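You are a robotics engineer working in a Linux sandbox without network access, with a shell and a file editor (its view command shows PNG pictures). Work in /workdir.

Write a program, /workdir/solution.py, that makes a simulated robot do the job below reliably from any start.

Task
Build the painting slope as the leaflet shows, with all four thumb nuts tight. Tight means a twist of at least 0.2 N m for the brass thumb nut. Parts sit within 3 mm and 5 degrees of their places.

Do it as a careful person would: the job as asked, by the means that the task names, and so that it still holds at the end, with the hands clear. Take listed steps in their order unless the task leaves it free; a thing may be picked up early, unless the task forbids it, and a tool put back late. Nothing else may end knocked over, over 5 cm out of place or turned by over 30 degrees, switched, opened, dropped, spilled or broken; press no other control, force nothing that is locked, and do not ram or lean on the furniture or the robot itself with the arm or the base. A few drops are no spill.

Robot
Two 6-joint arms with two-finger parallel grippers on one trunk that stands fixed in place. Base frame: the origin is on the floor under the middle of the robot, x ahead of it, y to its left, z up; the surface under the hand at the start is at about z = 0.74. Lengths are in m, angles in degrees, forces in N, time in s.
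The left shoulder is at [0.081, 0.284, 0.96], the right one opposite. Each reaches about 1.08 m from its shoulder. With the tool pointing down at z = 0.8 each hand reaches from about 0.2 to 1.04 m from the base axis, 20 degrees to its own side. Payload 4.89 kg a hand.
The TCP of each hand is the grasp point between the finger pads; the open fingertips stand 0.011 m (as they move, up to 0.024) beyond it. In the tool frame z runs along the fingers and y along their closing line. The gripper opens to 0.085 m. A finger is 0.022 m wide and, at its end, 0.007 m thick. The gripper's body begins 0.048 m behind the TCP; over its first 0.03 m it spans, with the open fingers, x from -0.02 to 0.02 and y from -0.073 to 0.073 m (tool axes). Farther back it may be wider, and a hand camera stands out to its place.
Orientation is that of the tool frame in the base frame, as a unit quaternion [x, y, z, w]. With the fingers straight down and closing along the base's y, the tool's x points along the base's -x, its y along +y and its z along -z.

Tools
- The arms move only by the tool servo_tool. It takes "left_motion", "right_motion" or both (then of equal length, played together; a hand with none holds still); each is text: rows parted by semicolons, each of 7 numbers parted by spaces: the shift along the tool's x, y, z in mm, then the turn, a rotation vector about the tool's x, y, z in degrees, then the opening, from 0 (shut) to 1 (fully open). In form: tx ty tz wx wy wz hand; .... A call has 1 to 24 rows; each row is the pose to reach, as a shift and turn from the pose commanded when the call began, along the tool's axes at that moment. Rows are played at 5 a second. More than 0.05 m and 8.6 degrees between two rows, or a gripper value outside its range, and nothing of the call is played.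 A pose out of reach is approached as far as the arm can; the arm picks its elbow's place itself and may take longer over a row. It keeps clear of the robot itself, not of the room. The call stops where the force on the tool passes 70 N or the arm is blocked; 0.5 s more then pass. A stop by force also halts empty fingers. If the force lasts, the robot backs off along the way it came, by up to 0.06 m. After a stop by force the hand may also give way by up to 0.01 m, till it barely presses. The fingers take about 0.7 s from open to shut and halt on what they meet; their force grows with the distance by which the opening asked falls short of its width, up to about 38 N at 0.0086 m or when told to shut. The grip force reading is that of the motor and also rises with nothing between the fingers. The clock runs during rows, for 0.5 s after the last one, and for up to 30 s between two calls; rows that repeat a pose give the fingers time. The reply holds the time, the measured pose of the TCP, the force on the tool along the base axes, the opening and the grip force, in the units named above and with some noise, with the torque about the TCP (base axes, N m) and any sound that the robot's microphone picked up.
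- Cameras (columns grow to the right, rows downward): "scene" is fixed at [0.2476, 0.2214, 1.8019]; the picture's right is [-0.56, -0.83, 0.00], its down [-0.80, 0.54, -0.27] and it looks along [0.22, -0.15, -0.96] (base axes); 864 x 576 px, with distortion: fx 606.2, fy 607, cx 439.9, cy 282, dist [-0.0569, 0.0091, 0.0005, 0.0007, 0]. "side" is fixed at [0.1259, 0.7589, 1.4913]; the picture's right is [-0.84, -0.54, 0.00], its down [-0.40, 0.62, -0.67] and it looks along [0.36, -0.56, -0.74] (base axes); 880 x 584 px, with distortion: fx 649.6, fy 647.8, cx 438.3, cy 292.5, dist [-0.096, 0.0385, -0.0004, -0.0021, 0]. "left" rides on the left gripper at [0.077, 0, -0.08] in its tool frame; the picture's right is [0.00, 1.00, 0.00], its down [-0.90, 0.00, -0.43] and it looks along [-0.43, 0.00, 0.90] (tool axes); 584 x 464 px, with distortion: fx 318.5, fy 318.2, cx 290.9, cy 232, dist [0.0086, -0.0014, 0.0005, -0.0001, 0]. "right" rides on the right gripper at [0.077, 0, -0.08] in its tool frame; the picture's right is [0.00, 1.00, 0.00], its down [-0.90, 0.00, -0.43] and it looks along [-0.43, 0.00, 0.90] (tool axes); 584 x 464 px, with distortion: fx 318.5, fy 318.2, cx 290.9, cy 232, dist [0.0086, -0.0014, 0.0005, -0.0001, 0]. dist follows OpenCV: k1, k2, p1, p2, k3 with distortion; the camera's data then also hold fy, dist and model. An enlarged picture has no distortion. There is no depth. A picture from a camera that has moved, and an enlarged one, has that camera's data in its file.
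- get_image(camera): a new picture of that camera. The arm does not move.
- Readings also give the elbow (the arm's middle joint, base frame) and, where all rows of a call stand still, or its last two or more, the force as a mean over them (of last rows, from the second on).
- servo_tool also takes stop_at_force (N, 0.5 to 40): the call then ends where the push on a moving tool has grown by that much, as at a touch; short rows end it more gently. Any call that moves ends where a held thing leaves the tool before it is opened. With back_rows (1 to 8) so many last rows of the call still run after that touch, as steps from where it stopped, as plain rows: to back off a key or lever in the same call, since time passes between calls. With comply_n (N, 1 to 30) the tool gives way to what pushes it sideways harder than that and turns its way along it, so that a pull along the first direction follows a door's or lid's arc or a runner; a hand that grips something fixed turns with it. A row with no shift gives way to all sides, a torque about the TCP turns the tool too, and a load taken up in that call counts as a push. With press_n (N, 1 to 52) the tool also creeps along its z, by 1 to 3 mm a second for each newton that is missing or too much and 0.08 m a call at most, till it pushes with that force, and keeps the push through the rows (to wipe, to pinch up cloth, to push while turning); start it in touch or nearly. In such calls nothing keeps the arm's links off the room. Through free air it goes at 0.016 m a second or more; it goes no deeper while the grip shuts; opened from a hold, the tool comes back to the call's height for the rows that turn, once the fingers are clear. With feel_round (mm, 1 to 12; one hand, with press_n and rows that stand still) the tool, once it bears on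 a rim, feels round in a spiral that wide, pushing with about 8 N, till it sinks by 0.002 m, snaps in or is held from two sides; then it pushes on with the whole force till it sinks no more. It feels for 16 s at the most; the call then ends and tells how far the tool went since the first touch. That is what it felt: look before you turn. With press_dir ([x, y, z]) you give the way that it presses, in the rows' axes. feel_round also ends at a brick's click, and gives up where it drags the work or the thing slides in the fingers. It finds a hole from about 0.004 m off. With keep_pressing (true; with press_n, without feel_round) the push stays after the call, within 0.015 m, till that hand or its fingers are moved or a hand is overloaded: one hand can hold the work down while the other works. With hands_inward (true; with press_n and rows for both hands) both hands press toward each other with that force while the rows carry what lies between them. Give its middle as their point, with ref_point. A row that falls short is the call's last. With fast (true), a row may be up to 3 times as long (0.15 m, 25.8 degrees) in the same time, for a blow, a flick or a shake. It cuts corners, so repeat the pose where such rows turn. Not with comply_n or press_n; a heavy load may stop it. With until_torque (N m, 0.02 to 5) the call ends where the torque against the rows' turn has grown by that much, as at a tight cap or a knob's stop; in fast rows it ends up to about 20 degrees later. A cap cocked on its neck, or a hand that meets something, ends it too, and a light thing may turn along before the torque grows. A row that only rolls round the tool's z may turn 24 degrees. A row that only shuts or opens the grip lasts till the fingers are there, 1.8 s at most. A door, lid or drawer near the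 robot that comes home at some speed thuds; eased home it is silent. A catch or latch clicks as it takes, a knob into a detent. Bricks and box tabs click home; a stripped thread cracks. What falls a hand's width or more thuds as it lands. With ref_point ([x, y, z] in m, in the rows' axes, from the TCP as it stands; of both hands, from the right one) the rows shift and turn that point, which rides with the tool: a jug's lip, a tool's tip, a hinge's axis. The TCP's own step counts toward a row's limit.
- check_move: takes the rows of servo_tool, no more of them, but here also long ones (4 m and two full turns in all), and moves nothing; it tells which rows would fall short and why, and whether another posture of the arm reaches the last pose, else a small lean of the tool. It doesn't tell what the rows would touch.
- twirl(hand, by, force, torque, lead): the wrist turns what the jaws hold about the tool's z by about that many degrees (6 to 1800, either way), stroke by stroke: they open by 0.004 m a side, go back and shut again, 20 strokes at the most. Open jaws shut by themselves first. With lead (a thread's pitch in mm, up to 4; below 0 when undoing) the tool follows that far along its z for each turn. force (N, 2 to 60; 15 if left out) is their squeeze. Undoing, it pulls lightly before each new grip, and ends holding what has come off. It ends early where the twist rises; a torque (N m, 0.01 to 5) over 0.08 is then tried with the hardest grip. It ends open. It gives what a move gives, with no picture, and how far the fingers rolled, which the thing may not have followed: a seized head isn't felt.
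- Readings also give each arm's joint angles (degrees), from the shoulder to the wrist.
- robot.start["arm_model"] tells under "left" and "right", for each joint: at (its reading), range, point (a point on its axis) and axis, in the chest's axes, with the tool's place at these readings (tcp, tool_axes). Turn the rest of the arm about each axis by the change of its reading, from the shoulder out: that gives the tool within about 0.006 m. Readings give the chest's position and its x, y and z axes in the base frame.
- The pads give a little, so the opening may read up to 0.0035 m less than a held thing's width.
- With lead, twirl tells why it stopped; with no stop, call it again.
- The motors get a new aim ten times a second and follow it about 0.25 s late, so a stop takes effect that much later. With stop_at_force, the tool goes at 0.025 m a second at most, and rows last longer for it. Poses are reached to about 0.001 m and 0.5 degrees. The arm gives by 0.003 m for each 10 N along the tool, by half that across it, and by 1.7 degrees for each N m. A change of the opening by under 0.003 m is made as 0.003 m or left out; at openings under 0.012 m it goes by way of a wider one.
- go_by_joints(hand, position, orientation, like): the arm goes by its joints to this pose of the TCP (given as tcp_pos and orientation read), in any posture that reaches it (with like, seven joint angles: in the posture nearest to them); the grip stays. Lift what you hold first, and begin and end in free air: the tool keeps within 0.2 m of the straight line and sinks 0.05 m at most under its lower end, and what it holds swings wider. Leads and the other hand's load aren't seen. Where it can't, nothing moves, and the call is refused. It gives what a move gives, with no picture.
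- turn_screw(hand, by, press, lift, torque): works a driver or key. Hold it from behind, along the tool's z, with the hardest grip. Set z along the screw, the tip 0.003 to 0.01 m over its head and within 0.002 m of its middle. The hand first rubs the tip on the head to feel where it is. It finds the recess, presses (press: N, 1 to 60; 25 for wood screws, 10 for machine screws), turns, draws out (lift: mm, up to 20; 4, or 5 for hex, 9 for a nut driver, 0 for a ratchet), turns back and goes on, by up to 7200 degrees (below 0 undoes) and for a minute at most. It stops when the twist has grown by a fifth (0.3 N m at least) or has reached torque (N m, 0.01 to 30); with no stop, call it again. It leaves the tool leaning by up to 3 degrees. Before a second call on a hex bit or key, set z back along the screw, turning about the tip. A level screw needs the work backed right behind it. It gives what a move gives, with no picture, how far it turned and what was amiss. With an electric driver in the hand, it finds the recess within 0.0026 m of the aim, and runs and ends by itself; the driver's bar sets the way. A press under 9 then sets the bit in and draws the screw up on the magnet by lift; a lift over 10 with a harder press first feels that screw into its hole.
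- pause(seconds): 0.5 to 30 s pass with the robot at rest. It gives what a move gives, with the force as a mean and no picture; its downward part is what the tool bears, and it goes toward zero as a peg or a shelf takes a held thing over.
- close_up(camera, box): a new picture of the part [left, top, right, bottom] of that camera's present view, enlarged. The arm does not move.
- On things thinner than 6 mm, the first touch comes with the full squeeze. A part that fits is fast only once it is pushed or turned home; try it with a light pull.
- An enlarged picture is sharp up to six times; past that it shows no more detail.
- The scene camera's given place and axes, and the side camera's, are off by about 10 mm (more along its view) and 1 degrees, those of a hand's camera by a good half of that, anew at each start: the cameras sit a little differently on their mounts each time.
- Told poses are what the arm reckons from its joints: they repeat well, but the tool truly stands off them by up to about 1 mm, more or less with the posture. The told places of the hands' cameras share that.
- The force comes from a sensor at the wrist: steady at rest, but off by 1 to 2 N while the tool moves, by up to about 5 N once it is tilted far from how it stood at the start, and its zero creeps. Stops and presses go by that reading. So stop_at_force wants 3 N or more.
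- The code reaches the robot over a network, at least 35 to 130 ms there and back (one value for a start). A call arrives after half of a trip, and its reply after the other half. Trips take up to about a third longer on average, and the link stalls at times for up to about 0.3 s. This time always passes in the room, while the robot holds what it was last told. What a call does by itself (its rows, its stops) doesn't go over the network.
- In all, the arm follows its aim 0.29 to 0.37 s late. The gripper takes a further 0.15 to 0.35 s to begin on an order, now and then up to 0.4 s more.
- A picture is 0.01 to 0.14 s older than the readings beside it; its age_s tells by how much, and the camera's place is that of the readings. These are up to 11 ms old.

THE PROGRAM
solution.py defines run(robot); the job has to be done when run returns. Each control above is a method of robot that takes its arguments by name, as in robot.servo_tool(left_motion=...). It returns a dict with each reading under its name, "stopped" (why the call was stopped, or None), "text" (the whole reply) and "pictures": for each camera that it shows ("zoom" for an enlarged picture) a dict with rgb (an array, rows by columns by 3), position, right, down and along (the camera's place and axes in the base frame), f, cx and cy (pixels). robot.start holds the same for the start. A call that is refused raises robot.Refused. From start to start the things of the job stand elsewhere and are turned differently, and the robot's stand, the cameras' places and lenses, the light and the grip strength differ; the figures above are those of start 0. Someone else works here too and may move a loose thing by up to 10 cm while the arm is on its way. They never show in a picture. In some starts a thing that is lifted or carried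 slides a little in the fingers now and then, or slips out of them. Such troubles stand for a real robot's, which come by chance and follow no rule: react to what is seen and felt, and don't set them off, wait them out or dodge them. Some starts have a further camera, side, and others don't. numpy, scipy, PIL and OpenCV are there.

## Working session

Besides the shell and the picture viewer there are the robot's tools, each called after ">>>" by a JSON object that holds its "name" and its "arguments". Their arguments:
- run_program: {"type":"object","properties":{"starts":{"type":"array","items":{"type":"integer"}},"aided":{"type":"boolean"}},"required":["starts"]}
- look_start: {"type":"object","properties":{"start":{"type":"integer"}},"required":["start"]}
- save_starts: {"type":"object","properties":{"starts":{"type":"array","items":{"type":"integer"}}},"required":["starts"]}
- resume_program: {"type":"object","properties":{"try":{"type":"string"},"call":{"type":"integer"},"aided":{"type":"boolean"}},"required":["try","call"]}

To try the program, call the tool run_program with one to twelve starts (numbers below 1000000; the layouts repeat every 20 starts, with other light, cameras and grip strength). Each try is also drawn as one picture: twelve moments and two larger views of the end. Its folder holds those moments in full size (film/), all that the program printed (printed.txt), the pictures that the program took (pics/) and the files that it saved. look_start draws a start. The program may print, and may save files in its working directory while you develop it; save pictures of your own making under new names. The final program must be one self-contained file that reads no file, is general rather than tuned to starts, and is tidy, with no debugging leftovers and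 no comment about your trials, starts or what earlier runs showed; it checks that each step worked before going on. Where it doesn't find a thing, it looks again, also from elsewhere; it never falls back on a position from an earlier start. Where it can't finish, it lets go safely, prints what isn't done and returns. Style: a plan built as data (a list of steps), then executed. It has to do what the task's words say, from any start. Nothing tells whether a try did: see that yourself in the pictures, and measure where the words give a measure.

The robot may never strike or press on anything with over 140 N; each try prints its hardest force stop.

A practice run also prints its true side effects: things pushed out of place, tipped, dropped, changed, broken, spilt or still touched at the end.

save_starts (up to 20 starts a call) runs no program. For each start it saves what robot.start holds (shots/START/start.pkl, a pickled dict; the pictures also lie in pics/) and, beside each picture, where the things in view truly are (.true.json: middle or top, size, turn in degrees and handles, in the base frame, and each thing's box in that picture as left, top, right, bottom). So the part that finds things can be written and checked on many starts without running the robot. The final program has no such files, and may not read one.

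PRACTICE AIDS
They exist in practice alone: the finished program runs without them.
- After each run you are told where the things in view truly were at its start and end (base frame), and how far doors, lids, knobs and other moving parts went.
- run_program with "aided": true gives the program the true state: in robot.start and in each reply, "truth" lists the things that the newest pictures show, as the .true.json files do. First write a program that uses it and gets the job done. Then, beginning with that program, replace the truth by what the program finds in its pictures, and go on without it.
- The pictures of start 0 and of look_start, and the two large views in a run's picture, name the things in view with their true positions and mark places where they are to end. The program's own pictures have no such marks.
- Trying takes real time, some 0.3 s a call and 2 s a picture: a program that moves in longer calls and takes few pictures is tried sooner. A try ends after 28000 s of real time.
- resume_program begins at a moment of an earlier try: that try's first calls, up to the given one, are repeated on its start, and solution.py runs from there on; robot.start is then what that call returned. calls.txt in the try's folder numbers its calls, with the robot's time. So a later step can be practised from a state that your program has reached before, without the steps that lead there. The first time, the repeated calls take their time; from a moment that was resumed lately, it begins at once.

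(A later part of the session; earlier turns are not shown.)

```bash
cd /workdir; cat src/c_hand.py src/d_find.py
```

```text
from b_vision import *  # build: drop


# ---------------------------------------------------------------- the hands

DOWN = pose(np.diag([-1.0, 1.0, -1.0]))
CAMERA_IN_TOOL = pose(np.c_[(0, 1, 0), (-0.90238, 0, -0.43094), (-0.43094, 0, 0.90238)], (77, 0, -80))
FULL_GAP = 85.3


class Setback(Exception):
    """A step did not work this time."""


def yaw_of(tool):
    """How far the tool is turned about the vertical from its usual way of pointing down."""
    _, _, z, w = Rotation.from_matrix((tool @ DOWN)[:3, :3]).as_quat(canonical=True)
    return np.degrees(2 * np.arctan2(z, w))


def tool_at(position, yaw=0.0, lean=0.0):
    """The tool pointing down, turned by yaw, its tip swung toward its camera's side by lean."""
    return pose(None, position) @ spin(Z, yaw) @ spin(Y, lean) @ DOWN


def tool_viewing(point, distance, yaw=0.0, lean=15.0):
    """The tool pose whose camera has the point in the middle of its picture."""
    camera = tool_at((0, 0, 0), yaw, lean) @ CAMERA_IN_TOOL
    return tool_at(point - camera[:3, 2] * distance - camera[:3, 3], yaw, lean)


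def between(a, b, step, turn):
    """Poses from a (left out) to b, turning about the vertical the way that the wrist can."""
    yaws = yaw_of(a), yaw_of(b)
    leans = [to_twist(spin(Z, -yaw) @ tool @ DOWN)[3:] for yaw, tool in zip(yaws, (a, b))]
    travel, swing = norm(b[:3, 3] - a[:3, 3]), np.hypot(yaws[1] - yaws[0], norm(leans[1] - leans[0]))
    count = int(max(1, np.ceil(travel / step), np.ceil(swing / turn)))
    return [pose(None, (1 - k) * a[:3, 3] + k * b[:3, 3]) @ spin(Z, (1 - k) * yaws[0] + k * yaws[1])
            @ from_twist(np.r_[0, 0, 0, (1 - k) * leans[0] + k * leans[1]]) @ DOWN
            for k in np.arange(1, count + 1) / count]


class Hand:
    """One arm with its gripper and camera. aim is the pose last commanded, pose the one read."""

    def __init__(self, robot, side):
        self.robot, self.side = robot, side
        self.sign = 1 if side == "left" else -1
        self.camera = Camera(side)
        self.opening = 1.0
        self.load = None          # the thing in the fingers, with its pose in the tool frame
        self.bias = np.zeros(3)   # from the position that is read to the one that pictures tell
        self.read(robot.start)
        self.lose_aim()
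        self.shoulder = np.array([60, 420 * self.sign, 960])

    def reaches(self, tool, spare=0.0):
        """Whether the arm can put the tool there without being stretched, folded or wrung."""
        wrist = apply(tool, (0, 0, -242)) - self.shoulder
        out = norm(wrist[:2])
        if out < 330 + spare:
            return False
        bearing = heading(wrist) + self.sign * np.degrees(np.arcsin(134 / out))
        across = spin(Z, bearing)[:3, 1]
        forearm_end = wrist + self.sign * 134 * across - 100 * unit(np.cross(tool[:3, 2], across))
        return norm(forearm_end) < 808 - spare and abs(yaw_of(tool) - bearing) < 165

    def read(self, reply):
        reading = {key[len(self.side) + 1:]: value for key, value in reply.items()
                   if key.startswith(self.side + "_")}
        self.pose = pose(Rotation.from_quat(reading["orientation"]).as_matrix(),
                         np.array(reading["tcp_pos"]) * 1000 + self.bias)
        self.gap = reading["finger_gap"] * 1000
        self.force = np.array(reading.get("mean force", reading["ft_force"]), float)
        self.torque = np.array(reading["torque"], float)
        return reply

    def lose_aim(self):
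        """After a call that ends where the robot decides, its aim is known only from the reading."""
        self.aim, self.landings, self.landed = self.pose.copy(), 0, False

    def rows(self, poses):
        return "; ".join(" ".join(f"{value:.3f}" for value in (*to_twist(inv(self.aim) @ p), self.opening))
                         for p in poses)

    def play(self, poses, **options):
        """Runs through the poses; returns why the robot stopped, or None."""
        for first in range(0, len(poses), 24):
            part = poses[first:first + 24]
            reply = self.read(self.robot.servo_tool(**{self.side + "_motion": self.rows(part)}, **options))
            stopped = reply["stopped"] or ("out of reach" if "out of reach" in reply["text"] else None)
            if stopped or "press_n" in options or "comply_n" in options:
                self.lose_aim()
            else:
                self.aim, self.landed = part[-1].copy(), False
            if stopped:
                return stopped

    def go(self, *targets, step=40.0, turn=7.0, **options):
        poses = [self.aim]
        for target in targets:
            poses += between(poses[-1], target, step, turn)
        return self.play(poses[1:] + [poses[-1]] * 2, **options)

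    def fly(self, *targets, **options):
        """A move through free air."""
        stopped = self.go(*targets, **options)
        if stopped:
            raise Setback(f"the {self.side} arm was stopped: {stopped}")
        self.landed = True

    def feel(self, *targets):
        """A slow move that should be free, but ends at a light touch; tilting upsets the force reading."""
        tilting = max(angle(self.aim[:3, 2], target[:3, 2]) for target in targets)
        self.fly(*targets, stop_at_force=4 + 0.08 * tilting)

    def grip(self, gap):
        self.opening = float(np.clip(gap / FULL_GAP, 0, 1))
        self.play([self.aim] * 2)

    def rest(self, seconds=0.5):
        self.read(self.robot.pause(seconds=seconds))

    def look(self, box=None):
        """A picture from the hand's camera, of all that it sees or enlarged to a box of that."""
        if box is None:
            picture = self.robot.get_image(camera=self.side)["pictures"][self.side]
        else:
            picture = self.robot.close_up(camera=self.side, box=[int(v) for v in box])["pictures"]["zoom"]
        view = View(self.camera, picture)
        told = view.told @ inv(CAMERA_IN_TOOL)
        self.bias, self.pose = self.bias + (told - self.pose)[:3, 3], told
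        if self.landed:           # the arm lands a little off each time, but on its aim on average
            self.landings, self.landed = min(self.landings + 1, 3), False
            self.aim = self.aim @ from_twist(to_twist(inv(self.aim) @ told) / self.landings)
        view.gripper = Thing(finger_shape(self.gap), self.pose)
        return view
from c_hand import *  # build: drop


# ---------------------------------------------------------------- finding things

TABLE = 740.0
GRID_CORNER, GRID_STEP, GRID_SIZE = np.array([250, -600, TABLE]), np.array([2.5, 2.5, 4]), (320, 520, 32)
MATERIALS = ("beech", "walnut", "brass", "table", "paper")


def ramp(values, zero, one):
    return np.clip((values - zero) / (one - zero), 0, 1)


def materials(rgb):
    """How much each pixel looks like each of MATERIALS; colours are taken against the grey ones."""
    red, green, blue = np.moveaxis(np.log(rgb + 8), -1, 0)
    tones = np.dstack([red - green, green - blue, green]) - (-0.05, -0.05, 4.85)
    grey = (abs(tones) < (0.12, 0.15, 0.4)).all(axis=-1)
    red, yellow, light = np.moveaxis(tones - (np.median(tones[grey], axis=0) if grey.any() else 0), -1, 0)
    hue = red / np.sqrt(np.maximum(yellow, 0.02))
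    golden = ramp(yellow, 0.13, 0.2) * ramp(red, -0.04, 0.01)
    return np.dstack([golden * ramp(hue, 0.6, 0.52) * ramp(light, -0.8, -0.45),
                      ramp(red, 0.05, 0.11) * ramp(hue, 0.5, 0.56),
                      golden * ramp(hue, 0.38, 0.31),
                      ramp(red - yellow, -0.1, -0.2) * ramp(red, 0, -0.05),
                      ramp(light, 0.05, 0.2) * ramp(red + yellow, 0.02, 0.08) * ramp(yellow, 0.2, 0.14)])


def known_edges(view, things):
    """Where the top view shows edges of these things."""
    mask, eye = np.zeros(2 * np.array(GRID_SIZE[:2]), np.uint8), view.pose[:3, 3]
    for thing in things:
        points, tangents, _ = thing.shape.edges_from(apply(inv(thing.pose), eye))
        seen = view.sees(apply(thing.pose, points), things)
        rays = apply(thing.pose, points[seen, None] + tangents[seen, None] * [[-3], [3]]) - eye
        ends = (eye + rays * (TABLE - eye[2]) / rays[..., 2:] - GRID_CORNER) * 2 / GRID_STEP
        cv2.polylines(mask, ends[..., 1::-1].round().astype(np.int32), False, 1, 3)
    return mask


def top_view(view, known):
    """The picture laid on the table's plane at twice the grid's fineness: weight, new edges, materials."""
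    cells = np.moveaxis(np.mgrid[:2 * GRID_SIZE[0], :2 * GRID_SIZE[1], :1][..., 0], 0, -1)
    points = GRID_CORNER + cells * GRID_STEP / 2
    pixels = view.project(points.reshape(-1, 3)).reshape(*points.shape[:2], 2).astype(np.float32)
    seen = view.sees(points[::4, ::4].reshape(-1, 3), []).reshape(points[::4, ::4].shape[:2])
    seen = cv2.erode(np.kron(seen, np.ones((4, 4), np.float32)), np.ones((9, 9)))
    stuff = cv2.remap(materials(view.smooth).astype(np.float32), pixels, None, cv2.INTER_LINEAR)
    tones = np.dstack([np.log(view.colours(pixels) + 20), 0.3 * stuff[..., MATERIALS.index("table")]])
    slope = (np.gradient(tones, axis=0) + 1j * np.gradient(tones, axis=1)) ** 2
    edge = -slope.sum(axis=-1) / (abs(slope).sum(axis=-1) + 0.06 ** 2) * (1 - known_edges(view, known))
    layers = np.dstack([np.ones_like(seen), edge.real, edge.imag, stuff]).astype(np.float32)
    return cv2.GaussianBlur(layers * seen[..., None], (0, 0), 1.0)


class Pattern:
    """What shows from above of a shape that rests in one way: level edges, and points inside it."""

    def __init__(self, shape, material, roll=0, highest=105, steepest=40):
        self.shape, self.material = shape, MATERIALS.index(material)
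        self.highest, self.steepest = TABLE + highest, steepest
        turned = spin(X, roll) @ shift(*-shape.middle)
        self.rest = shift(z=-apply(turned, shape.corners)[:, 2].min()) @ turned
        eye = apply(inv(self.rest), (0, 0, 5000))
        points, tangents, _ = shape.edges_from(eye)
        shown = ~shape.hides(eye, points, grow=-0.02)
        points, tangents = apply(self.rest, points), tangents @ self.rest[:3, :3].T
        shown &= (abs(tangents[:, 2]) < 0.5) & (points[:, 2] < 110)
        shown[shown] = [points[i, 2] > points[shown][near, 2].max() - 1 for i, near in zip(
            np.flatnonzero(shown), cKDTree(points[shown, :2]).query_ball_point(points[shown, :2], 1))]
        some = np.random.default_rng(0).permutation(np.flatnonzero(shown))[:80]
        self.points, self.directions = points[some], (unit(tangents[some, :2]) @ (1, 1j)) ** 2
        inner = apply(self.rest, shape.inner)
        self.inner = inner[inner[:, 2] < 110][:40]


class Survey:
    """Overview pictures, stacked into a grid: at its true height a thing shows alike in all of them."""

    def __init__(self, views, known=(), seed=0):
        self.views, self.random = views, np.random.default_rng(seed)
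        self.edges = np.zeros(GRID_SIZE, np.complex64)
        self.stuff = np.zeros((*GRID_SIZE, len(MATERIALS)), np.uint8)
        tops = [top_view(view, known) for view in views]
        for level in range(GRID_SIZE[2]):
            total = 0
            for view, top in zip(views, tops):
                x, y, z = (view.pose[:3, 3] - GRID_CORNER) / GRID_STEP
                scale = z / (z - level)
                warp = 2 * np.array([[scale, 0, y * (1 - scale)], [0, scale, x * (1 - scale)]])
                total = total + cv2.warpAffine(top, warp, GRID_SIZE[1::-1],
                                               flags=cv2.INTER_LINEAR | cv2.WARP_INVERSE_MAP)
            mean = total / np.maximum(total[..., :1], 1)
            self.edges[:, :, level] = mean[..., 1] + 1j * mean[..., 2]
            self.stuff[1:-1, 1:-1, level] = 255 * np.clip(mean[1:-1, 1:-1, 3:], 0, 1)

    @staticmethod
    def moved(points, places):
        """The x, y and z of the points at each place; a place is x, y, z, heading and rise."""
        x, y, z, turn, rise = places.T[..., None].astype(np.float32)
        along, across, up = np.moveaxis(points, -1, 0).astype(np.float32)
        raised = (along + 1j * up) * np.exp(1j * np.radians(rise))
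        flat = (raised.real + 1j * across) * np.exp(1j * np.radians(turn))
        return x + flat.real, y + flat.imag, z + raised.imag

    def cells(self, points, places):
        return tuple(np.clip(((values - corner) / step + 0.5).astype(np.int16), 0, size - 1) for values, corner, step, size
                     in zip(self.moved(points, places), GRID_CORNER.tolist(), GRID_STEP.tolist(), GRID_SIZE))

    def filled(self, points, material, places):
        return self.stuff[..., material][self.cells(points, places)].mean(axis=1) / 255

    def score(self, pattern, places):
        expected = pattern.directions * np.exp(2j * np.radians(places[:, 3:4]))
        edges = (self.edges[self.cells(pattern.points, places)] * expected.conj()).real.mean(axis=1)
        usual = 1 - 0.15 * ramp(places[:, 2], TABLE + 10, TABLE + 20) - 0.1 * ramp(abs(places[:, 4]), 0, 4)
        return self.filled(pattern.inner, pattern.material, places) * (edges + 0.1) * usual

    def draws(self, pattern, count=150000):
        """Random places at which an edge of the pattern lies on an edge in the grid."""
        random = self.random
        strengths = np.maximum(abs(self.edges) - 0.15, 1e-6) ** 2 * (self.stuff[..., pattern.material] / 255 + 0.01)
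        cells = np.unravel_index(random.choice(strengths.size, count, p=(strengths / strengths.sum()).ravel()), GRID_SIZE)
        which = random.integers(len(pattern.points), size=count)
        places = np.zeros((count, 5))
        places[:, 3] = np.angle(self.edges[cells] / pattern.directions[which], True) / 2 + random.choice((0, 180), count)
        places[::2, 4] = random.uniform(-pattern.steepest, pattern.steepest, count // 2)
        places[:, :3] = GRID_CORNER + np.transpose(cells) * GRID_STEP - np.hstack(self.moved(pattern.points[which, None], places))
        lowest = places[:, 2] - abs(np.sin(np.radians(places[:, 4]))) * abs(pattern.points[:, 0]).max()
        places = places[(lowest > TABLE - 6) & (places[:, 2] < pattern.highest + 3)]
        return places[self.filled(random.choice(pattern.inner, (len(places), 6)), pattern.material, places) > 0.3]

    def search(self, pattern, count):
        """The places where the pattern fits best, by random draws that then climb."""
        random, places = self.random, self.draws(pattern)
        size = abs(pattern.points[:, :2]).max()
        for keep, rounds, step in ((400, 2, 6), (150, 4, 5), (60, 8, 4), (2 * count, 12, 3)):
            places = self.best(pattern, places, keep, 60 / step)
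            for _ in range(rounds):
                moves = random.normal(size=(len(places), 20, 5)) * (size / 15, 1, 1, np.degrees(1 / size), 0.4)
                moves *= step * random.choice((0, 0, 0.3, 1), moves.shape)
                flat = (moves[..., :2] @ (1, 1j)) * np.exp(1j * np.radians(places[:, 3:4]))
                moves[..., 0], moves[..., 1], moves[:, 0] = flat.real, flat.imag, 0
                tries = places[:, None] + moves
                tries[..., 2] = np.clip(tries[..., 2], TABLE - 3, pattern.highest)
                scores = self.score(pattern, tries.reshape(-1, 5)).reshape(len(places), 20)
                places = tries[np.arange(len(places)), scores.argmax(axis=1)]
        return self.best(pattern, places, count, 14)

    def best(self, pattern, places, count, apart_by):
        places = places[np.argsort(-self.score(pattern, places))][:20 * count]
        tree, taken, kept = cKDTree(places[:, :2]), np.zeros(len(places), bool), []
        for index, place in enumerate(places):
            if not taken[index] and len(kept) < count:
                kept.append(index)
                taken[tree.query_ball_point(place[:2], apart_by)] = True
        return places[kept]

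    def carve(self, thing):
        """Takes a thing that has been found out of the grid."""
        cells = (thing.surface - GRID_CORNER) / GRID_STEP
        low, high = np.clip([cells.min(axis=0) - 2, cells.max(axis=0) + 3], 0, GRID_SIZE).astype(int)
        cells = np.mgrid[low[0]:high[0], low[1]:high[1], low[2]:high[2]].reshape(3, -1)
        inside = thing.clearance(GRID_CORNER + cells.T * GRID_STEP) < 2
        self.stuff[tuple(cells[:, inside])] = 0

    def favour(self, mat):
        """Lets the floor and the neighbouring table count for less than the mat's surroundings."""
        cells = np.moveaxis(np.mgrid[:GRID_SIZE[0], :GRID_SIZE[1], :1], 0, -1)[:, :, 0]
        local = apply(inv(mat.pose), GRID_CORNER + cells * GRID_STEP)
        self.stuff[(local[..., 0] < -220) | (local[..., 1] < -540)] //= 2

    def clutter(self):
        """Points on low wooden things that have not been carved out, such as the parts' holders."""
        wood = self.stuff[:, :, 4, :2].max(axis=-1) > 215
        return GRID_CORNER + np.c_[np.argwhere(wood), np.full(wood.sum(), 4)] * GRID_STEP

    def sightings(self, patterns, count):
        """Rough things, the likeliest first; what is carved out meanwhile no longer counts."""
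        found = [(pattern, place[None]) for pattern in patterns for place in self.search(pattern, count)]
        while found:
            scores = [self.score(*sighting)[0] for sighting in found]
            pattern, ((*position, turn, rise),) = found.pop(np.argmax(scores))
            if max(scores) > 0.08:
                yield Thing(pattern.shape, shift(*position) @ spin(Z, turn) @ spin(Y, -rise) @ pattern.rest)


LEAFLET_PATTERN = Pattern(LEAFLET, "paper", highest=3, steepest=0)
MAT_PATTERN = Pattern(MAT, "table", highest=3, steepest=0)
MAT_PATTERN.inner = MAT_PATTERN.points * (1.08, 1.04, 0)      # it is known by the bare table round it
BASE_PATTERN = Pattern(BASE, "beech", highest=12, steepest=0)
FAMILIES = {                     # parts that look alike from afar, and the ways that they rest
    (CHEEK,): [Pattern(CHEEK, "beech", roll, highest=70) for roll in (0, 90, -90)],
    (SLAT,): [Pattern(SLAT, "beech", roll) for roll in (0, 90)],
    (TIE, RAIL, LEDGE): [Pattern(RAIL, "walnut"), Pattern(LEDGE, "walnut"),
                         *(Pattern(TIE, "walnut", roll) for roll in (0, 90))],
    (NUT,): [Pattern(NUT, "brass", roll, steepest=0) for roll in (0, 90)],
}
SURE, LIKELY = 0.7, 0.45         # merits of a fit


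def family_of(shape):
    return next(family for family in FAMILIES if shape in family)


def postures(rough, shape, fine):
    """Turns in which a part may lie that was seen roughly; fine adds more that lean on something."""
    if shape is CHEEK:
        return [rough.pose, rough.pose @ spin(Z, 180)]
    if shape is NUT:
        leaning = [(turn, lean) for turn in range(0, 360, 60) for lean in (90, 35, 145)[:1 + 2 * fine]]
        leaning += [(turn, 90) for turn in range(30, 360, 60)] * fine
        return [spin(Z, turn) @ spin(X, lean) for turn, lean in [(0, 0), (0, 180)] + leaning]
    along = rough.pose[:3, 0]
    level = frame(along, np.cross(along, np.cross(Z, along)))
    leans = (0, 15, -15, 30, -30, 45) if fine else (0, 25, -25)
    return [level @ spin(X, roll + lean) for lean in leans for roll in range(0, 360 if shape is TIE else 180, 90)]


def ground(mat, points, margin=0.0):
    """The height of the mat or the bare table under the points."""
    local = apply(inv(mat.pose), points)
    return np.where((abs(local[..., :2]) < MAT.corners.max(axis=0)[:2] + margin).all(axis=-1), TABLE + 9, TABLE)


def appraise(guess, views, blockers, mat):
    """The thing as the pictures show it, with a merit up to 1: less if it floats or lies inside another."""
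    spread = {NUT: (2, 2, 2, 10, 10, 1), CHEEK: (3, 2, 3, 2, 1.5, 1)}.get(guess.shape, (2.5, 2, 2, 5, 1.5, 1))
    found = fit(guess.shape, guess.pose, views, spread, blockers)
    thing = Thing(guess.shape, found.pose)
    afloat = min(abs((thing.surface[:, 2] - ground(mat, thing.surface, -2)).min()), 12,
                 *(max(distance(thing, other), 0) for other in blockers))
    inside = sum((other.clearance(apply(thing.pose, thing.shape.inner)) < 0).mean() for other in blockers)
    merit = found.score * (0.8 + 0.2 * found.marks) - 0.015 * max(afloat - 2, 0) - 3 * max(inside - 0.04, 0)
    if DEBUG: note('   ', guess.shape.name, angle(found.pose[:3, 2], Z), found.score, found.marks, found.count, afloat, inside, merit)  # build: drop
    return thing, merit


def recognise(rough, shapes, views, blockers, mat, fine=False):
    """Which of the shapes lies about where the rough thing does, and how; with its merit."""
    guesses = [rough] * (rough.shape in shapes)
    for turns in itertools.zip_longest(*(postures(rough, shape, fine) for shape in shapes)):
        for guess in (Thing(shape, turn) for shape, turn in zip(shapes, turns) if turn is not None):
            lift = rough.surface[:, 2].max() - guess.surface[:, 2].max()
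            guesses.append(Thing(guess.shape, shift(*(rough.middle - guess.middle)[:2], lift) @ guess.pose))
    results = []
    for guess in guesses:
        results.append(appraise(guess, views, blockers, mat))
        if guess.shape is not NUT and results[-1][1] > 0.85:
            break
    return max(results, key=lambda result: result[1])


def best_views(thing, views, blockers, count=3):
    """The views that show the most of the thing."""
    def worth(view):
        return view.sees(thing.surface[::3], blockers).mean() / norm(view.pose[:3, 3] - thing.middle)
    return sorted(views, key=worth)[-count:]


def find_parts(survey, wanted, blockers, mat):
    """The likeliest thing for each shape in wanted, as far as the survey shows any."""
    parts = []
    for family, patterns in FAMILIES.items():
        shapes = [shape for shape in wanted if shape in family]
        found = []
        for rough in itertools.islice(survey.sightings(patterns, len(shapes) + 8), len(shapes) + 6 if shapes else 0):
            others = [*blockers, *parts, *(thing for thing, _ in found)]
            thing, merit = recognise(rough, list(dict.fromkeys(shapes)), best_views(rough, survey.views, others), others, mat)
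            if DEBUG: note('  cand', thing.shape.name, rough.middle, thing.middle, angle(thing.pose[:3, 2], Z), merit)  # build: drop
            if merit > LIKELY:
                survey.carve(thing)
                found.append((thing, merit))
            if sum(merit > SURE for _, merit in found) == len(shapes):
                break
        parts += [thing for thing, _ in sorted(found, key=lambda result: -result[1])[:len(shapes)]]
    return parts


def fit_mount(base, views):
    """Corrects how the views' camera sits on its hand, together with the base that they show."""
    camera, tries = views[0].camera, []
    level = shift(*base.pose[:2, 3], TABLE + 27) @ spin(Z, heading(base.pose[:3, 0]))
    for start in np.r_[np.zeros((1, 3)), 6 * np.eye(3), -6 * np.eye(3)]:
        camera.mount = shift(*start)
        found = fit(BASE, level, views, (5, 5, 2, 0.7, 0.7, 1), mount_spread=(4, 4, 6, 0.5, 0.5, 0.5))
        found = fit(BASE, found.pose, views, (2, 2, 2, 0.5, 0.5, 0.5), mount_spread=(2, 2, 2, 0.3, 0.3, 0.3))
        tries.append((found, camera.mount))
        if found.score > 0.9:
            break
    found, camera.mount = max(tries, key=lambda result: result[0].score)
    return found


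def find_fixture(survey, pattern, spread, blockers=()):
    """The base, the mat or the leaflet, its x axis away from the robot; with the fit's score."""
    found = []
    for rough in itertools.islice(survey.sightings([pattern], 8), 3):
        result = fit(rough.shape, rough.pose, survey.views, spread, blockers)
        found.append((result.score, Thing(rough.shape, result.pose)))
    score, thing = max(found, key=lambda pair: pair[0], default=(0, None))
    if thing and thing.pose[0, 0] < 0:
        thing.pose = thing.pose @ shift(*thing.shape.middle) @ spin(Z, 180) @ shift(*-thing.shape.middle)
    return thing, score
DEBUG = 0  # build: drop
np.set_printoptions(precision=2, suppress=True, linewidth=170)  # build: drop
def note(*a): print(*(round(float(x), 2) if isinstance(x, (float, np.floating)) else x for x in a))  # build: drop
```

```bash
cd /workdir; cat src/e_plan.py
```

```text
from d_find import *  # build: drop


# ---------------------------------------------------------------- the plan

@dataclass(eq=False)
class Step:
    name: str
    shape: Shape
    seat: np.ndarray         # where the part ends, in the base's frame
    entry: float             # how far above its seat it first meets its counterpart
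    let_go: float = 0.0      # how far above its seat the fingers have to leave it


ACROSS = spin(Z, 90)
RAIL_TOPS = {-STUD_X: LOW_SEAT + 24, STUD_X: cheek_height(STUD_X) + 12}

PLAN = [
    *(Step(f"cheek {n}", CHEEK, shift(y=y), TENON_LENGTH) for n, y in enumerate((SPAN, -SPAN), 1)),
    Step("tie bar", TIE, shift(NOTCH_X, 0, NOTCH_FLOOR) @ ACROSS, 30),
    *(Step(f"slat {n}", SLAT, shift(x, 0, cheek_height(x)) @ spin(Y, -SLOPE) @ shift(z=4.5) @ ACROSS,
           PEG_LENGTH, let_go=0 if n == 1 else 4.3) for n, x in enumerate(PEG_XS[::-1], 1)),
    Step("thin rail", RAIL, shift(STUD_X, 0, RAIL_TOPS[STUD_X] - 6) @ ACROSS, 24.5),
    Step("thick ledge", LEDGE, shift(-STUD_X, 0, RAIL_TOPS[-STUD_X] - 12) @ ACROSS, 36.5),
    *(Step(f"thumb nut {n}", NUT, shift(x, y, RAIL_TOPS[x] + 9), 12.5)
      for n, (x, y) in enumerate(itertools.product((-STUD_X, STUD_X), (-SPAN, SPAN)), 1)),
]
NUT_TORQUE, TIGHT_ENOUGH = 0.3, 0.23     # N m: what is asked for and what will do, both over 0.2


# ---------------------------------------------------------------- ways to hold a part

@dataclass
class Hold:
    tool: np.ndarray         # in the part's frame
    width: float             # of the part between the fingers
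    cost: float
    final: bool = False      # whether the part can be set in from it


GRIPS = {                        # from above: width, height of the fingertips, places along the part
    CHEEK: (14, 9, (20, 0, 40)), TIE: (10, -4, (-28, -10, -45, 10, 30)), NUT: (26, -4, (0,)),
    SLAT: (20, 0.5, (-10, -35, 15, 40)), RAIL: (24, 0.5, (-10, -35, 15, 40)), LEDGE: (24, 0, (-10, -35, 15, 40)),
}
REGRASP_COST = 600


def final_holds(shape):
    width, tips, places = GRIPS[shape]
    for (rank, place), flip in itertools.product(enumerate(places), (0, 180) if shape is CHEEK else (0,)):
        yield Hold(shift(place, 0, tips + fingertip(width)) @ spin(Z, flip) @ DOWN, width, 100 * rank, True)


def side_holds(shape):
    """Holds across a long part from all round it, for one that lies on its side or leans."""
    places = PEG_XS[:4] - 2 if shape is CHEEK else (0, 25, -25, 50, -50, 72, -72, 106, -106)
    best_place = 0 if shape in (SLAT, RAIL) else 50       # the others need room for a second hand
    for place, face, slant in itertools.product(places, range(0, 360, 90), (0, 10, -10, 20, -20)):
        roll = spin(X, face + slant)
        section = apply(inv(roll), shape.surface[abs(shape.surface[:, 0] - place) < 11])
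        (_, left, low), (_, right, high) = section.min(axis=0), section.max(axis=0)
        if right - left < 60:
            for rank, depth in enumerate(np.minimum(high - low, 16) * np.array([0.85, 0.7, 0.55])):
                tool = roll @ shift(place, (left + right) / 2, high - depth + fingertip(right - left))
                for flip in (0, 180):
                    yield Hold(tool @ spin(Z, flip) @ DOWN, right - left,
                               REGRASP_COST + 2 * abs(abs(place) - best_place) + 15 * abs(slant) + 60 * rank)


def leaning_holds():
    """Holds across a nut's wheel at a slant to its axis, for one that is not upright."""
    for lean, aside, depth in itertools.product(range(-165, 180, 15), (0, 5, -5), (4, 1.5)):
        yield Hold(spin(Y, lean) @ shift(aside, 0, fingertip(26) - depth) @ DOWN, 26,
                   REGRASP_COST + 8 * abs(lean) + 8 * abs(aside) - 20 * depth)


@functools.cache
def holds(shape):
    spare = [Hold(turn @ hold.tool, hold.width, hold.cost) for hold in leaning_holds()
             for turn in symmetries(NUT)] if shape is NUT else list(side_holds(shape))
    return [Hold(turn @ hold.tool, hold.width, hold.cost, True)
            for hold in final_holds(shape) for turn in symmetries(shape)] + spare


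def squared(shape, held, gap):
    """The pose in the tool frame to which the flat fingers have turned a part; None if the gap fits none."""
    def section(part):
        points = apply(part, shape.surface)
        return points[abs(points[:, 0]) < 11 + 10 * (shape is NUT)]

    normals = [unit(np.cross(held[:3, 2], np.cross(Y, held[:3, 2]))) if shape is NUT else held[:3, 1], held[:3, 2]]
    if len(section(held)):
        pivot = section(held).mean(axis=0)
        for normal in sorted(normals, key=lambda normal: -abs(normal[1])):
            turn = pose(Rotation.align_vectors([Y], [normal * np.copysign(1, normal[1])])[0].as_matrix())
            part = shift(*pivot) @ turn @ shift(*-pivot) @ held
            sides = section(part)[:, 1]
            if -4.5 < gap - np.ptp(sides) < 2.5:
                return shift(y=-(sides.min() + sides.max()) / 2) @ part


def tilt(tool):
    return angle(tool[:3, 2], -Z)


def gripper(tool, gap):
    return Thing(hand_shape(round(gap)), tool)


def misfit(step, pose_in_base):
    """The twist from the step's seat to a part, leaving out turns that change nothing."""
    if step.shape is NUT:
        local = inv(step.seat) @ pose_in_base
        return np.r_[local[:3, 3], angle(local[:3, 2], Z), 0, 0]
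    return min((to_twist(inv(step.seat) @ pose_in_base @ turn) for turn in symmetries(step.shape)),
               key=lambda twist: norm(twist[3:]))


# ---------------------------------------------------------------- the table

class Scene:
    """What is known of the things on the table. The work is the base with all that is built on it."""

    def __init__(self):
        self.work = self.mat = self.leaflet = None
        self.done, self.loose = [], []
        self.clutter = np.zeros((0, 3))

    def things(self, but=None):
        return [thing for thing in (self.work, self.leaflet, *self.loose) if thing and thing is not but]

    def set_done(self, steps):
        self.done, self.work.shape = steps, base_shape()
        for step in steps:
            self.work.shape.add(step.shape, step.seat)

    def to_do(self):
        return [step for step in PLAN if step not in self.done]

    def seat(self, step):
        return self.work.pose @ step.seat

    def seat_of(self, thing):
        return next((step for step in self.to_do() if self.at_seat(step, thing)), None)

    def misfit(self, step, part_pose):
        return misfit(step, inv(self.work.pose) @ part_pose)

    def height(self, movers):
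        """How far the lowest of the movers is above the mat or the table."""
        points = np.concatenate([mover.surface for mover in movers])
        return (points[:, 2] - (ground(self.mat, points, 1) if self.mat else TABLE)).min()

    def clear(self, movers, margin, but=None, more=()):
        return all(distance(mover, thing) > margin for thing in (*self.things(but), *more) for mover in movers)

    def cluttered(self, mover, margin):
        near = self.clutter[norm(self.clutter - mover.pose[:3, 3], axis=1) < 140]
        return len(near) > 0 and (mover.clearance(near) < margin).sum() > 2

    def in_the_way(self, thing, step):
        """Whether a loose thing lies where the step's part and the fingers have to pass."""
        part = [self.seat(step) @ shift(z=rise) for rise in range(0, 90, 8)]
        hold = next(final_holds(step.shape))
        movers = [Thing(step.shape, place) for place in part] + [gripper(part[1] @ hold.tool, hold.width + 8)]
        return any(distance(mover, thing) < 1.5 for mover in movers)

    def aloft(self, thing):
        return thing.surface[:, 2].max() > TABLE + 27 and distance(thing, self.work) < 3

    def buried(self, thing):
        """Whether another loose thing lies on this one."""
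        lifted, lowered = (Thing(thing.shape, shift(z=rise) @ thing.pose) for rise in (5, -5))
        return any(distance(lifted, other) < min(distance(lowered, other) - 3, 0)
                   for other in self.loose if other is not thing)

    def at_seat(self, step, thing):
        """Whether the thing is the step's part and has begun to go in."""
        off = self.misfit(step, thing.pose) if thing.shape is step.shape else np.full(6, 99)
        return norm(off[:2]) < 3 and off[2] < step.entry + 2 and norm(off[3:]) < 10

    def is_home(self, step, thing):
        off = self.misfit(step, thing.pose)
        highest = off[2] + (-2 if step.shape is NUT else SPAN * np.radians(abs(off[4])))
        return norm(off[:2]) < 2 and highest < 1.8 and norm(off[3:]) < (7 if step.shape is NUT else 4)

    def fit_seated(self, step, views):
        """Fits the step's part at its seat and at heights where it may be stuck."""
        others = [thing for thing in self.things() if not self.at_seat(step, thing)]
        best = Fit(self.seat(step))
        for rise in np.arange(0, step.entry + 3, 4):
            found = fit(step.shape, self.seat(step) @ shift(z=rise), views, (0.7, 0.7, 2, 1.5, 1.5, 0.5), others)
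            best = found if found.score > best.score + 0.05 else best
            if best.score > 0.8:
                break
        return best

    def find_fixtures(self, survey):
        """Finds the work, the mat and the leaflet; returns whether the work is there."""
        self.leaflet = find_fixture(survey, LEAFLET_PATTERN, (10, 15, 1, 0.1, 0.1, 2))[0] or self.leaflet
        self.mat = find_fixture(survey, MAT_PATTERN, (2, 2, 2, 0.1, 0.1, 0.3))[0] or self.mat
        base, score = find_fixture(survey, BASE_PATTERN, (3, 3, 4, 1, 1, 1))
        if not self.done:
            self.work = Thing(base_shape(), base.pose) if score > 0.3 else None
            return bool(self.work and self.mat)
        guesses = [self.work.pose] + ([base.pose, base.pose @ spin(Z, 180)] if base else [])
        found = max((fit(self.work.shape, guess, survey.views, (3, 3, 2, 0.5, 0.5, 1)) for guess in guesses),
                    key=lambda result: result.score)
        note("work found", found.score, to_twist(inv(self.work.pose) @ found.pose))  # build: drop
        if found.score > 0.4:
            self.work.pose = found.pose
        return found.score > 0.4

    def check_work(self, views):
        """Looks whether each part that was set in is still home, and whether the next one is at its seat."""
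        done, self.loose = list(self.done), [thing for thing in self.loose if not self.seat_of(thing)]
        for step in done + self.to_do()[:1]:
            self.set_done([other for other in done if other is not step])
            expected = Thing(step.shape, self.seat(step))
            near = best_views(expected, views, [self.work], 4)
            found = fit(step.shape, expected.pose, near, (0.5, 0.5, 0.5, 0.5, 0.3, 0.3), [self.work])
            note("  stays", step.name, found.score, found.count)  # build: drop
            if step in done and (found.score > 0.55 or found.count < 60):
                continue
            found = self.fit_seated(step, near)
            done = [other for other in done if other is not step]
            if found.score > 0.65:
                self.loose.append(Thing(step.shape, found.pose))
        self.set_done(done)

    def find_parts(self, views, seed):
        """Finds the parts that are not built in: first where they were, then anywhere."""
        self.check_work(views)
        wanted = [step.shape for step in self.to_do()]
        for thing in list(self.loose):
            others = self.things(thing)
            found, merit = appraise(thing, best_views(thing, views, others), others, self.mat)
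            if thing.shape in wanted and (self.seat_of(thing) or merit > SURE and not thing.doubted):
                wanted.remove(thing.shape)
                thing.pose = found.pose
            else:
                self.loose.remove(thing)
        survey = Survey(views, [self.mat, *self.things()], seed)
        survey.favour(self.mat)
        for thing in self.things():
            survey.carve(thing)
        self.loose += find_parts(survey, wanted, self.things(), self.mat)
        self.clutter = survey.clutter()
        for thing in self.loose: note("  loose", thing.shape.name, thing.middle, angle(thing.pose[:3, 2], Z), heading(thing.pose[:3, 0]))  # build: drop
```

```bash
cd /workdir; sed -n 1,300p src/f_build.py
```

```text
from e_plan import *  # build: drop


# ---------------------------------------------------------------- building

@dataclass
class Grasp:
    cost: float
    hand: Hand
    hold: Hold
    opening: float = 0.0


HIGH = 110                       # above the mat, a height at which nothing can be in the way
ROUND_VIEWS = (                  # of the work: the point looked at, distance, yaw and lean
    ((0, 0), 290, -80, -15), ((0, 0), 270, -80, 15), ((-40, -110), 300, 0, 10), ((0, 0), 270, 0, 15),
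    ((-30, 0), 290, 0, -10), ((-40, 110), 300, 0, 10), ((0, 0), 270, 80, 15), ((0, 0), 290, 80, -15))


class Builder:
    def __init__(self, robot):
        self.robot = robot
        self.hands = [Hand(robot, side) for side in ("right", "left")]
        self.scene = Scene()
        self.surveys = 0
        self.calibrated = False
        self.tried = []           # tool poses at which parts have been taken, so as to vary them

    # ------------------------------------------------------------ getting about

    def movers(self, hand, tool):
        load = [Thing(hand.load.shape, tool @ hand.load.pose)] if hand.load else []
        return [gripper(tool, hand.gap if hand.load else hand.opening * FULL_GAP), *load]

    def passable(self, hand, tool, more=()):
        movers = self.movers(hand, tool)
        return (hand.reaches(tool, -15) and self.scene.height(movers) > (45 if hand.load else HIGH)
                and self.scene.clear(movers, 15, more=more))

    def route(self, hand, target, more):
        """Up, across and down, no higher than it takes to clear everything."""
        for height in np.arange(min(hand.aim[2, 3], target[2, 3]), 1250, 15):
            start, end = (shift(z=max(height - tool[2, 3], 0)) @ tool for tool in (hand.aim, target))
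            middle = (start[:3, 3] + end[:3, 3]) / 2
            for turning_place in (None, start[:3, 3], end[:3, 3], (500, *middle[1:]), (500, 0, middle[2])):
                route = [start, end]
                if turning_place is not None:
                    route[1:1] = [pose(tool[:3, :3], turning_place) for tool in (start, end)]
                if all(self.passable(hand, tool, more) for a, b in zip(route, route[1:])
                       for tool in (a, *between(a, b, 25, 10))):
                    return route
        raise Setback(f"the {hand.side} arm has no free way")

    def travel(self, hand, target, more=()):
        """Goes to the target; with a load, or low over the table, the hand stops at a touch."""
        route = self.route(hand, target, more)
        if hand.load:
            hand.feel(*route, target)
        elif self.scene.height(self.movers(hand, target)) < HIGH or more:
            hand.fly(*route)
            hand.feel(target)
        else:
            hand.fly(*route, target)

    def park(self, hand):
        home = tool_at((350, 700 * hand.sign, 1050))
        if apart(hand.aim, home)[0] > 20:
            self.travel(hand, home)

    def use(self, hand):
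        self.park(self.other(hand))

    def other(self, hand):
        return next(other for other in self.hands if other is not hand)

    # ------------------------------------------------------------ looking

    def look_over(self, hand):
        """Pictures of the hand's half of the table, each time from somewhat other places."""
        self.use(hand)
        hand.opening = 1.0
        aside, views = (50, 10, 90)[self.surveys % 3], []
        for x, y in ((480, 330), (690, 330), (660, 60), (480, 60)):
            self.travel(hand, tool_at((x, y * hand.sign + aside, 1100), 0, 15))
            views.append(hand.look())
        return views

    def look_round(self, hand):
        """Pictures of the work from all sides."""
        self.use(hand)
        views = []
        for (x, y), away, yaw, lean in ROUND_VIEWS:
            tools = (tool_viewing(self.scene.work.pose[:3, 3] + (x - nearer, y + nearer * hand.sign / 2, 0),
                                  away + higher, yaw, lean) for nearer in (0, 40, 80) for higher in (0, 40))
            tool = next((tool for tool in tools if hand.reaches(tool) and self.passable(hand, tool)), None)
            if tool is not None:
                self.travel(hand, tool)
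                views.append(hand.look())
        return views

    def survey(self):
        """Finds out anew where everything is; the first time also how the cameras sit on the hands."""
        self.surveys += 1
        hands = self.hands[::1 if self.surveys % 2 else -1]
        overviews = {hand: self.look_over(hand) for hand in hands}
        views = sum(overviews.values(), [])
        if not self.scene.find_fixtures(Survey(views, seed=self.surveys)):
            raise Setback("the base is not in sight")
        round_views = self.look_round(hands[1])
        if not self.calibrated:
            self.calibrate(overviews[hands[1]] + round_views)
            round_views = self.look_round(hands[0])
            self.calibrate(overviews[hands[0]] + round_views)
            self.scene.find_fixtures(Survey(views, seed=self.surveys))
            self.calibrated = True
        work = self.scene.work
        work.pose = fit(work.shape, work.pose, round_views, (1.5, 1.5, 1.5, 0.5, 0.5, 0.5)).pose
        self.scene.find_parts(views + round_views, self.surveys)

    def calibrate(self, views):
        found = fit_mount(self.scene.work, views)
        note("calibrated", len(views), found.score, to_twist(views[0].camera.mount), to_twist(found.pose))  # build: drop
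        if found.score < 0.8:
            raise Setback("the pictures of the base do not agree")
        self.scene.work.pose = found.pose

    def look_closely(self, hand, thing):
        """Two pictures of a thing, from its left and its right."""
        self.use(hand)
        hand.opening = 1.0
        along = 0 if thing.shape is NUT else (heading(thing.pose[:3, 0]) + 90) % 180 - 90
        above = np.r_[thing.middle[:2], thing.surface[:, 2].max() + 15 - 40 * (thing.shape is CHEEK)]
        above[2] = max(above[2], TABLE + 30)
        turns = sorted((0, 180), key=lambda turn: abs((along + turn - yaw_of(hand.aim) + 180) % 360 - 180)
                       + 2 * abs((along + turn + 180) % 360 - 180))
        for turn, back, sides in itertools.product((*turns, 90, -90), (30, 80, -20), ((-70, 70), (-120, 10), (-10, 120))):
            tools = [tool_at(above, along + turn) @ shift(back, side, -130) for side in sides]
            if all(hand.reaches(tool) and self.passable(hand, tool) for tool in tools):
                views = []
                for tool in sorted(tools, key=lambda tool: apart(hand.aim, tool)[0]):
                    self.travel(hand, tool)
                    views.append(hand.look())
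                return views
        raise Setback(f"the {hand.side} camera cannot get near the {thing.shape.name}")

    def inspect(self, hand, thing):
        """Makes sure which part a loose thing is and how it lies; returns the pictures."""
        views = self.look_closely(hand, thing)
        shapes = [shape for shape in family_of(thing.shape) if any(step.shape is shape for step in self.scene.to_do())]
        found, merit = recognise(thing, shapes, views, self.scene.things(thing), self.scene.mat, fine=True)
        note("inspected", hand.side, found.shape.name, merit, found.middle, found.middle - thing.middle, angle(found.pose[:3, 2], Z))  # build: drop
        if merit < 0.55:
            thing.doubted += 1
            raise Setback(f"the {thing.shape.name} is not where it was seen")
        thing.shape, thing.pose = found.shape, found.pose
        return views

    # ------------------------------------------------------------ taking a part

    def effort(self, hand, tool):
        return abs(yaw_of(tool)) + 0.3 * norm(tool[:2, 3] - hand.shoulder[:2]) + 2 * tilt(tool)

    def best_seat(self, hand, step, held):
        """The effort and the turn with which the hand can set in a part that it holds so; else None."""
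        options = []
        for turn in symmetries(step.shape):
            tool = self.scene.seat(step) @ turn @ inv(held)
            swings = (-45, 0, 45) if step.shape is NUT else (0,)
            if tilt(tool) < 35 and all(hand.reaches(shift(z=rise) @ tool @ spin(Z, swing), 5)
                                       for rise in (0, 80) for swing in swings):
                options.append((self.effort(hand, tool @ spin(Z, swings[-1])), turn))
        return min(options, key=lambda option: option[0], default=None)

    def best_grasp(self, thing, step):
        """The easiest way to take the thing without touching anything else, or None."""
        grasps, endings = [], {}
        for hold in holds(thing.shape):
            tool = thing.pose @ hold.tool
            if tilt(tool) > 50 or thing.shape is NUT and abs(tool[2, 1]) > 0.35:
                continue
            for hand in self.hands:
                if hand.reaches(tool, 5) and hand.reaches(shift(z=60) @ tool, 5):
                    key = hand, hold.cost, hold.tool[0, 0] > 0 and thing.shape is CHEEK
                    if hold.final and thing.shape is step.shape and key not in endings:
                        endings[key] = self.best_seat(hand, step, inv(hold.tool))
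                    ending = endings.get(key) if hold.final else None
                    repeats = sum(np.all(np.less(apart(tool, earlier), 8)) for earlier in self.tried)
                    grasps.append(Grasp(hold.cost + self.effort(hand, tool) + 250 * repeats
                                        + (ending[0] if ending else 400), hand, hold))
        best = None
        for grasp in sorted(grasps, key=lambda grasp: grasp.cost):
            if best and best.cost < grasp.cost:
                break
            tool, width = thing.pose @ grasp.hold.tool, grasp.hold.width
            for spare, margin, penalty in ((12, 3, 0), (6, 1, 150)):
                movers = [gripper(tool, width)] + [gripper(tool @ shift(z=-back), width + spare) for back in (0, 15, 35)]
                if self.scene.height(movers) > margin / 4 and self.scene.clear(movers, margin, thing):
                    cost = grasp.cost + penalty + 300 * self.scene.cluttered(movers[1], margin)
                    if not best or cost < best.cost:
                        best = Grasp(cost, grasp.hand, grasp.hold, width + spare)
        return best

    def choose(self, step):
        """The loose thing to take next and a grasp, if there is one: first what is in the way or on top."""
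        scene, options = self.scene, []
        for thing in scene.loose:
            in_the_way = scene.in_the_way(thing, step)
            if (in_the_way or thing.shape in family_of(step.shape)) and not (thing.shape is NUT and scene.seat_of(thing)):
                grasp = self.best_grasp(thing, step)
                options.append(((not in_the_way, thing.shape is not step.shape, thing.doubted, not grasp,
                                 scene.buried(thing), not scene.aloft(thing), grasp and grasp.cost), thing, grasp))
        if not options:
            raise Setback(f"no {step.shape.name} is in sight")
        return min(options, key=lambda option: option[0])[1:]

    def push_free(self, thing, step):
        """Slides a part that is hemmed in along its length, till the fingers have room round it."""
        scene, first, others = self.scene, thing.pose, self.scene.things(thing)
        rooms = [min(distance(thing, other), 2) - 1 for other in others]
        for length, turn, flip, hand in itertools.product(
                (35, 70, 105), range(0, 360, 30 if thing.shape is NUT else 180), (0, 180), self.hands):
            yaw = heading(first[:3, 0]) + turn
            way, points = spin(Z, yaw)[:3, 0], thing.surface
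            rear = points[points @ way < (points @ way).min() + 6]
            start = tool_at(np.r_[rear.mean(axis=0)[:2], rear[:, 2].max() - 5 + fingertip(0)] - 21 * way, yaw + flip)
            end = shift(*(length + 7) * way) @ start
            if (abs(yaw_of(start)) <= 90 and hand.reaches(start, 5) and hand.reaches(end, 5)
                    and scene.clear([gripper(tool, 0) for tool in (start, *between(start, end, 15, 9))], 1, thing)
                    and all(distance(Thing(thing.shape, shift(*part * way) @ first), other) > room
                            for part in range(length, 0, -10) for other, room in zip(others, rooms))):
                thing.pose = shift(*length * way) @ first
                if self.best_grasp(thing, step):
                    self.use(hand)
                    hand.opening = 0.0
                    self.travel(hand, start)
                    hand.go(end, stop_at_force=5)
                    hand.fly(shift(*-4 * way) @ hand.aim, shift(*-4 * way + 60 * Z) @ hand.aim)
                    return
                thing.pose = first
        thing.doubted += 1
        raise Setback(f"the fingers have no room round the {thing.shape.name}")

    def take(self, grasp, thing, views, more=()):
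        """Closes the fingers on the thing after a last look from just above it."""
        hand, hold = grasp.hand, grasp.hold
        hand.opening = grasp.opening / FULL_GAP
        self.travel(hand, thing.pose @ hold.tool @ shift(z=-35 - 25 * bool(more)), more)
        view, blockers = hand.look(), [*self.scene.things(thing), *more]
        found = fit(thing.shape, thing.pose, [*views, view], (1, 1, 1, 1, 0.5, 0.5) if views else (2, 2, 2, 2, 1, 1), blockers)
        last = fit(thing.shape, found.pose, [view], (0.5, 0.5, 0.5, 0.5, 0.3, 0.3), blockers)
        note("again", found.score, last.score, to_twist(inv(thing.pose) @ found.pose))  # build: drop
        if last.score < 0.45:
            raise Setback(f"the {thing.shape.name} is no longer where it was seen")
        thing.pose, target = found.pose, found.pose @ hold.tool
        self.tried.append(target)
        hand.feel(target @ shift(z=-22))
        if hand.go(target, stop_at_force=5):
            if apart(hand.pose, target)[0] > 3:
                raise Setback(f"the fingers met something beside the {thing.shape.name}")
            hand.fly(hand.aim @ shift(z=-1.5))
        hand.grip(0)
        held = squared(thing.shape, inv(hand.pose) @ thing.pose, hand.gap)
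        note("gap", hand.gap, hold.width, hand.force)  # build: drop
        if held is None:
            raise Setback(f"the fingers missed the {thing.shape.name}")
        hand.load = Thing(thing.shape, held)

    def pick_up(self, grasp, thing, views):
        hand = grasp.hand
        self.take(grasp, thing, views)
        self.scene.loose.remove(thing)
        gripped, way = hand.aim, -hand.aim[:3, 2] if tilt(hand.aim) < 20 else Z
        if hand.go(shift(*25 * way) @ gripped, stop_at_force=4.5):
            if hand.gap > 4:
                hand.go(gripped, stop_at_force=8)
            self.release(hand)
            raise Setback(f"the {thing.shape.name} did not come up")
        self.measure_load(hand, hand.look())

    def measure_load(self, hand, view):
        """Finds how the part sits in the fingers now, for it may have slid."""
        load = hand.load
        if hand.gap < 4:
            raise Setback(f"the {load.shape.name} has slipped out")
        slides = [np.eye(4)] + [shift(z=20 + down) @ spin(axis, turn) @ shift(z=-20) for down in (0, 5)
                                for axis, turn in ((Y, 0), (Y, 8), (Y, -8), (X, 15), (X, -15), (Y, 20), (Y, -20))]
        best = Fit(hand.pose @ load.pose)
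        for slide in slides:
            spread = (2, 2, 2, 3, 3, 0.5) if load.shape is NUT else (3, 1.5, 2, 1.5, 3, 1)
            found = fit(load.shape, hand.pose @ slide @ load.pose, [view], spread)
            best = found if found.score > best.score + 0.03 else best
            if best.score > 0.75:
                break
        note("held", best.score, best.marks, to_twist(inv(hand.pose @ load.pose) @ best.pose), hand.gap)  # build: drop
        if best.score < 0.45:
            raise Setback(f"the {load.shape.name} sits oddly in the fingers")
        load.pose = inv(hand.pose) @ best.pose

    def release(self, hand, back=30):
        hand.grip(hand.gap + 8)
```

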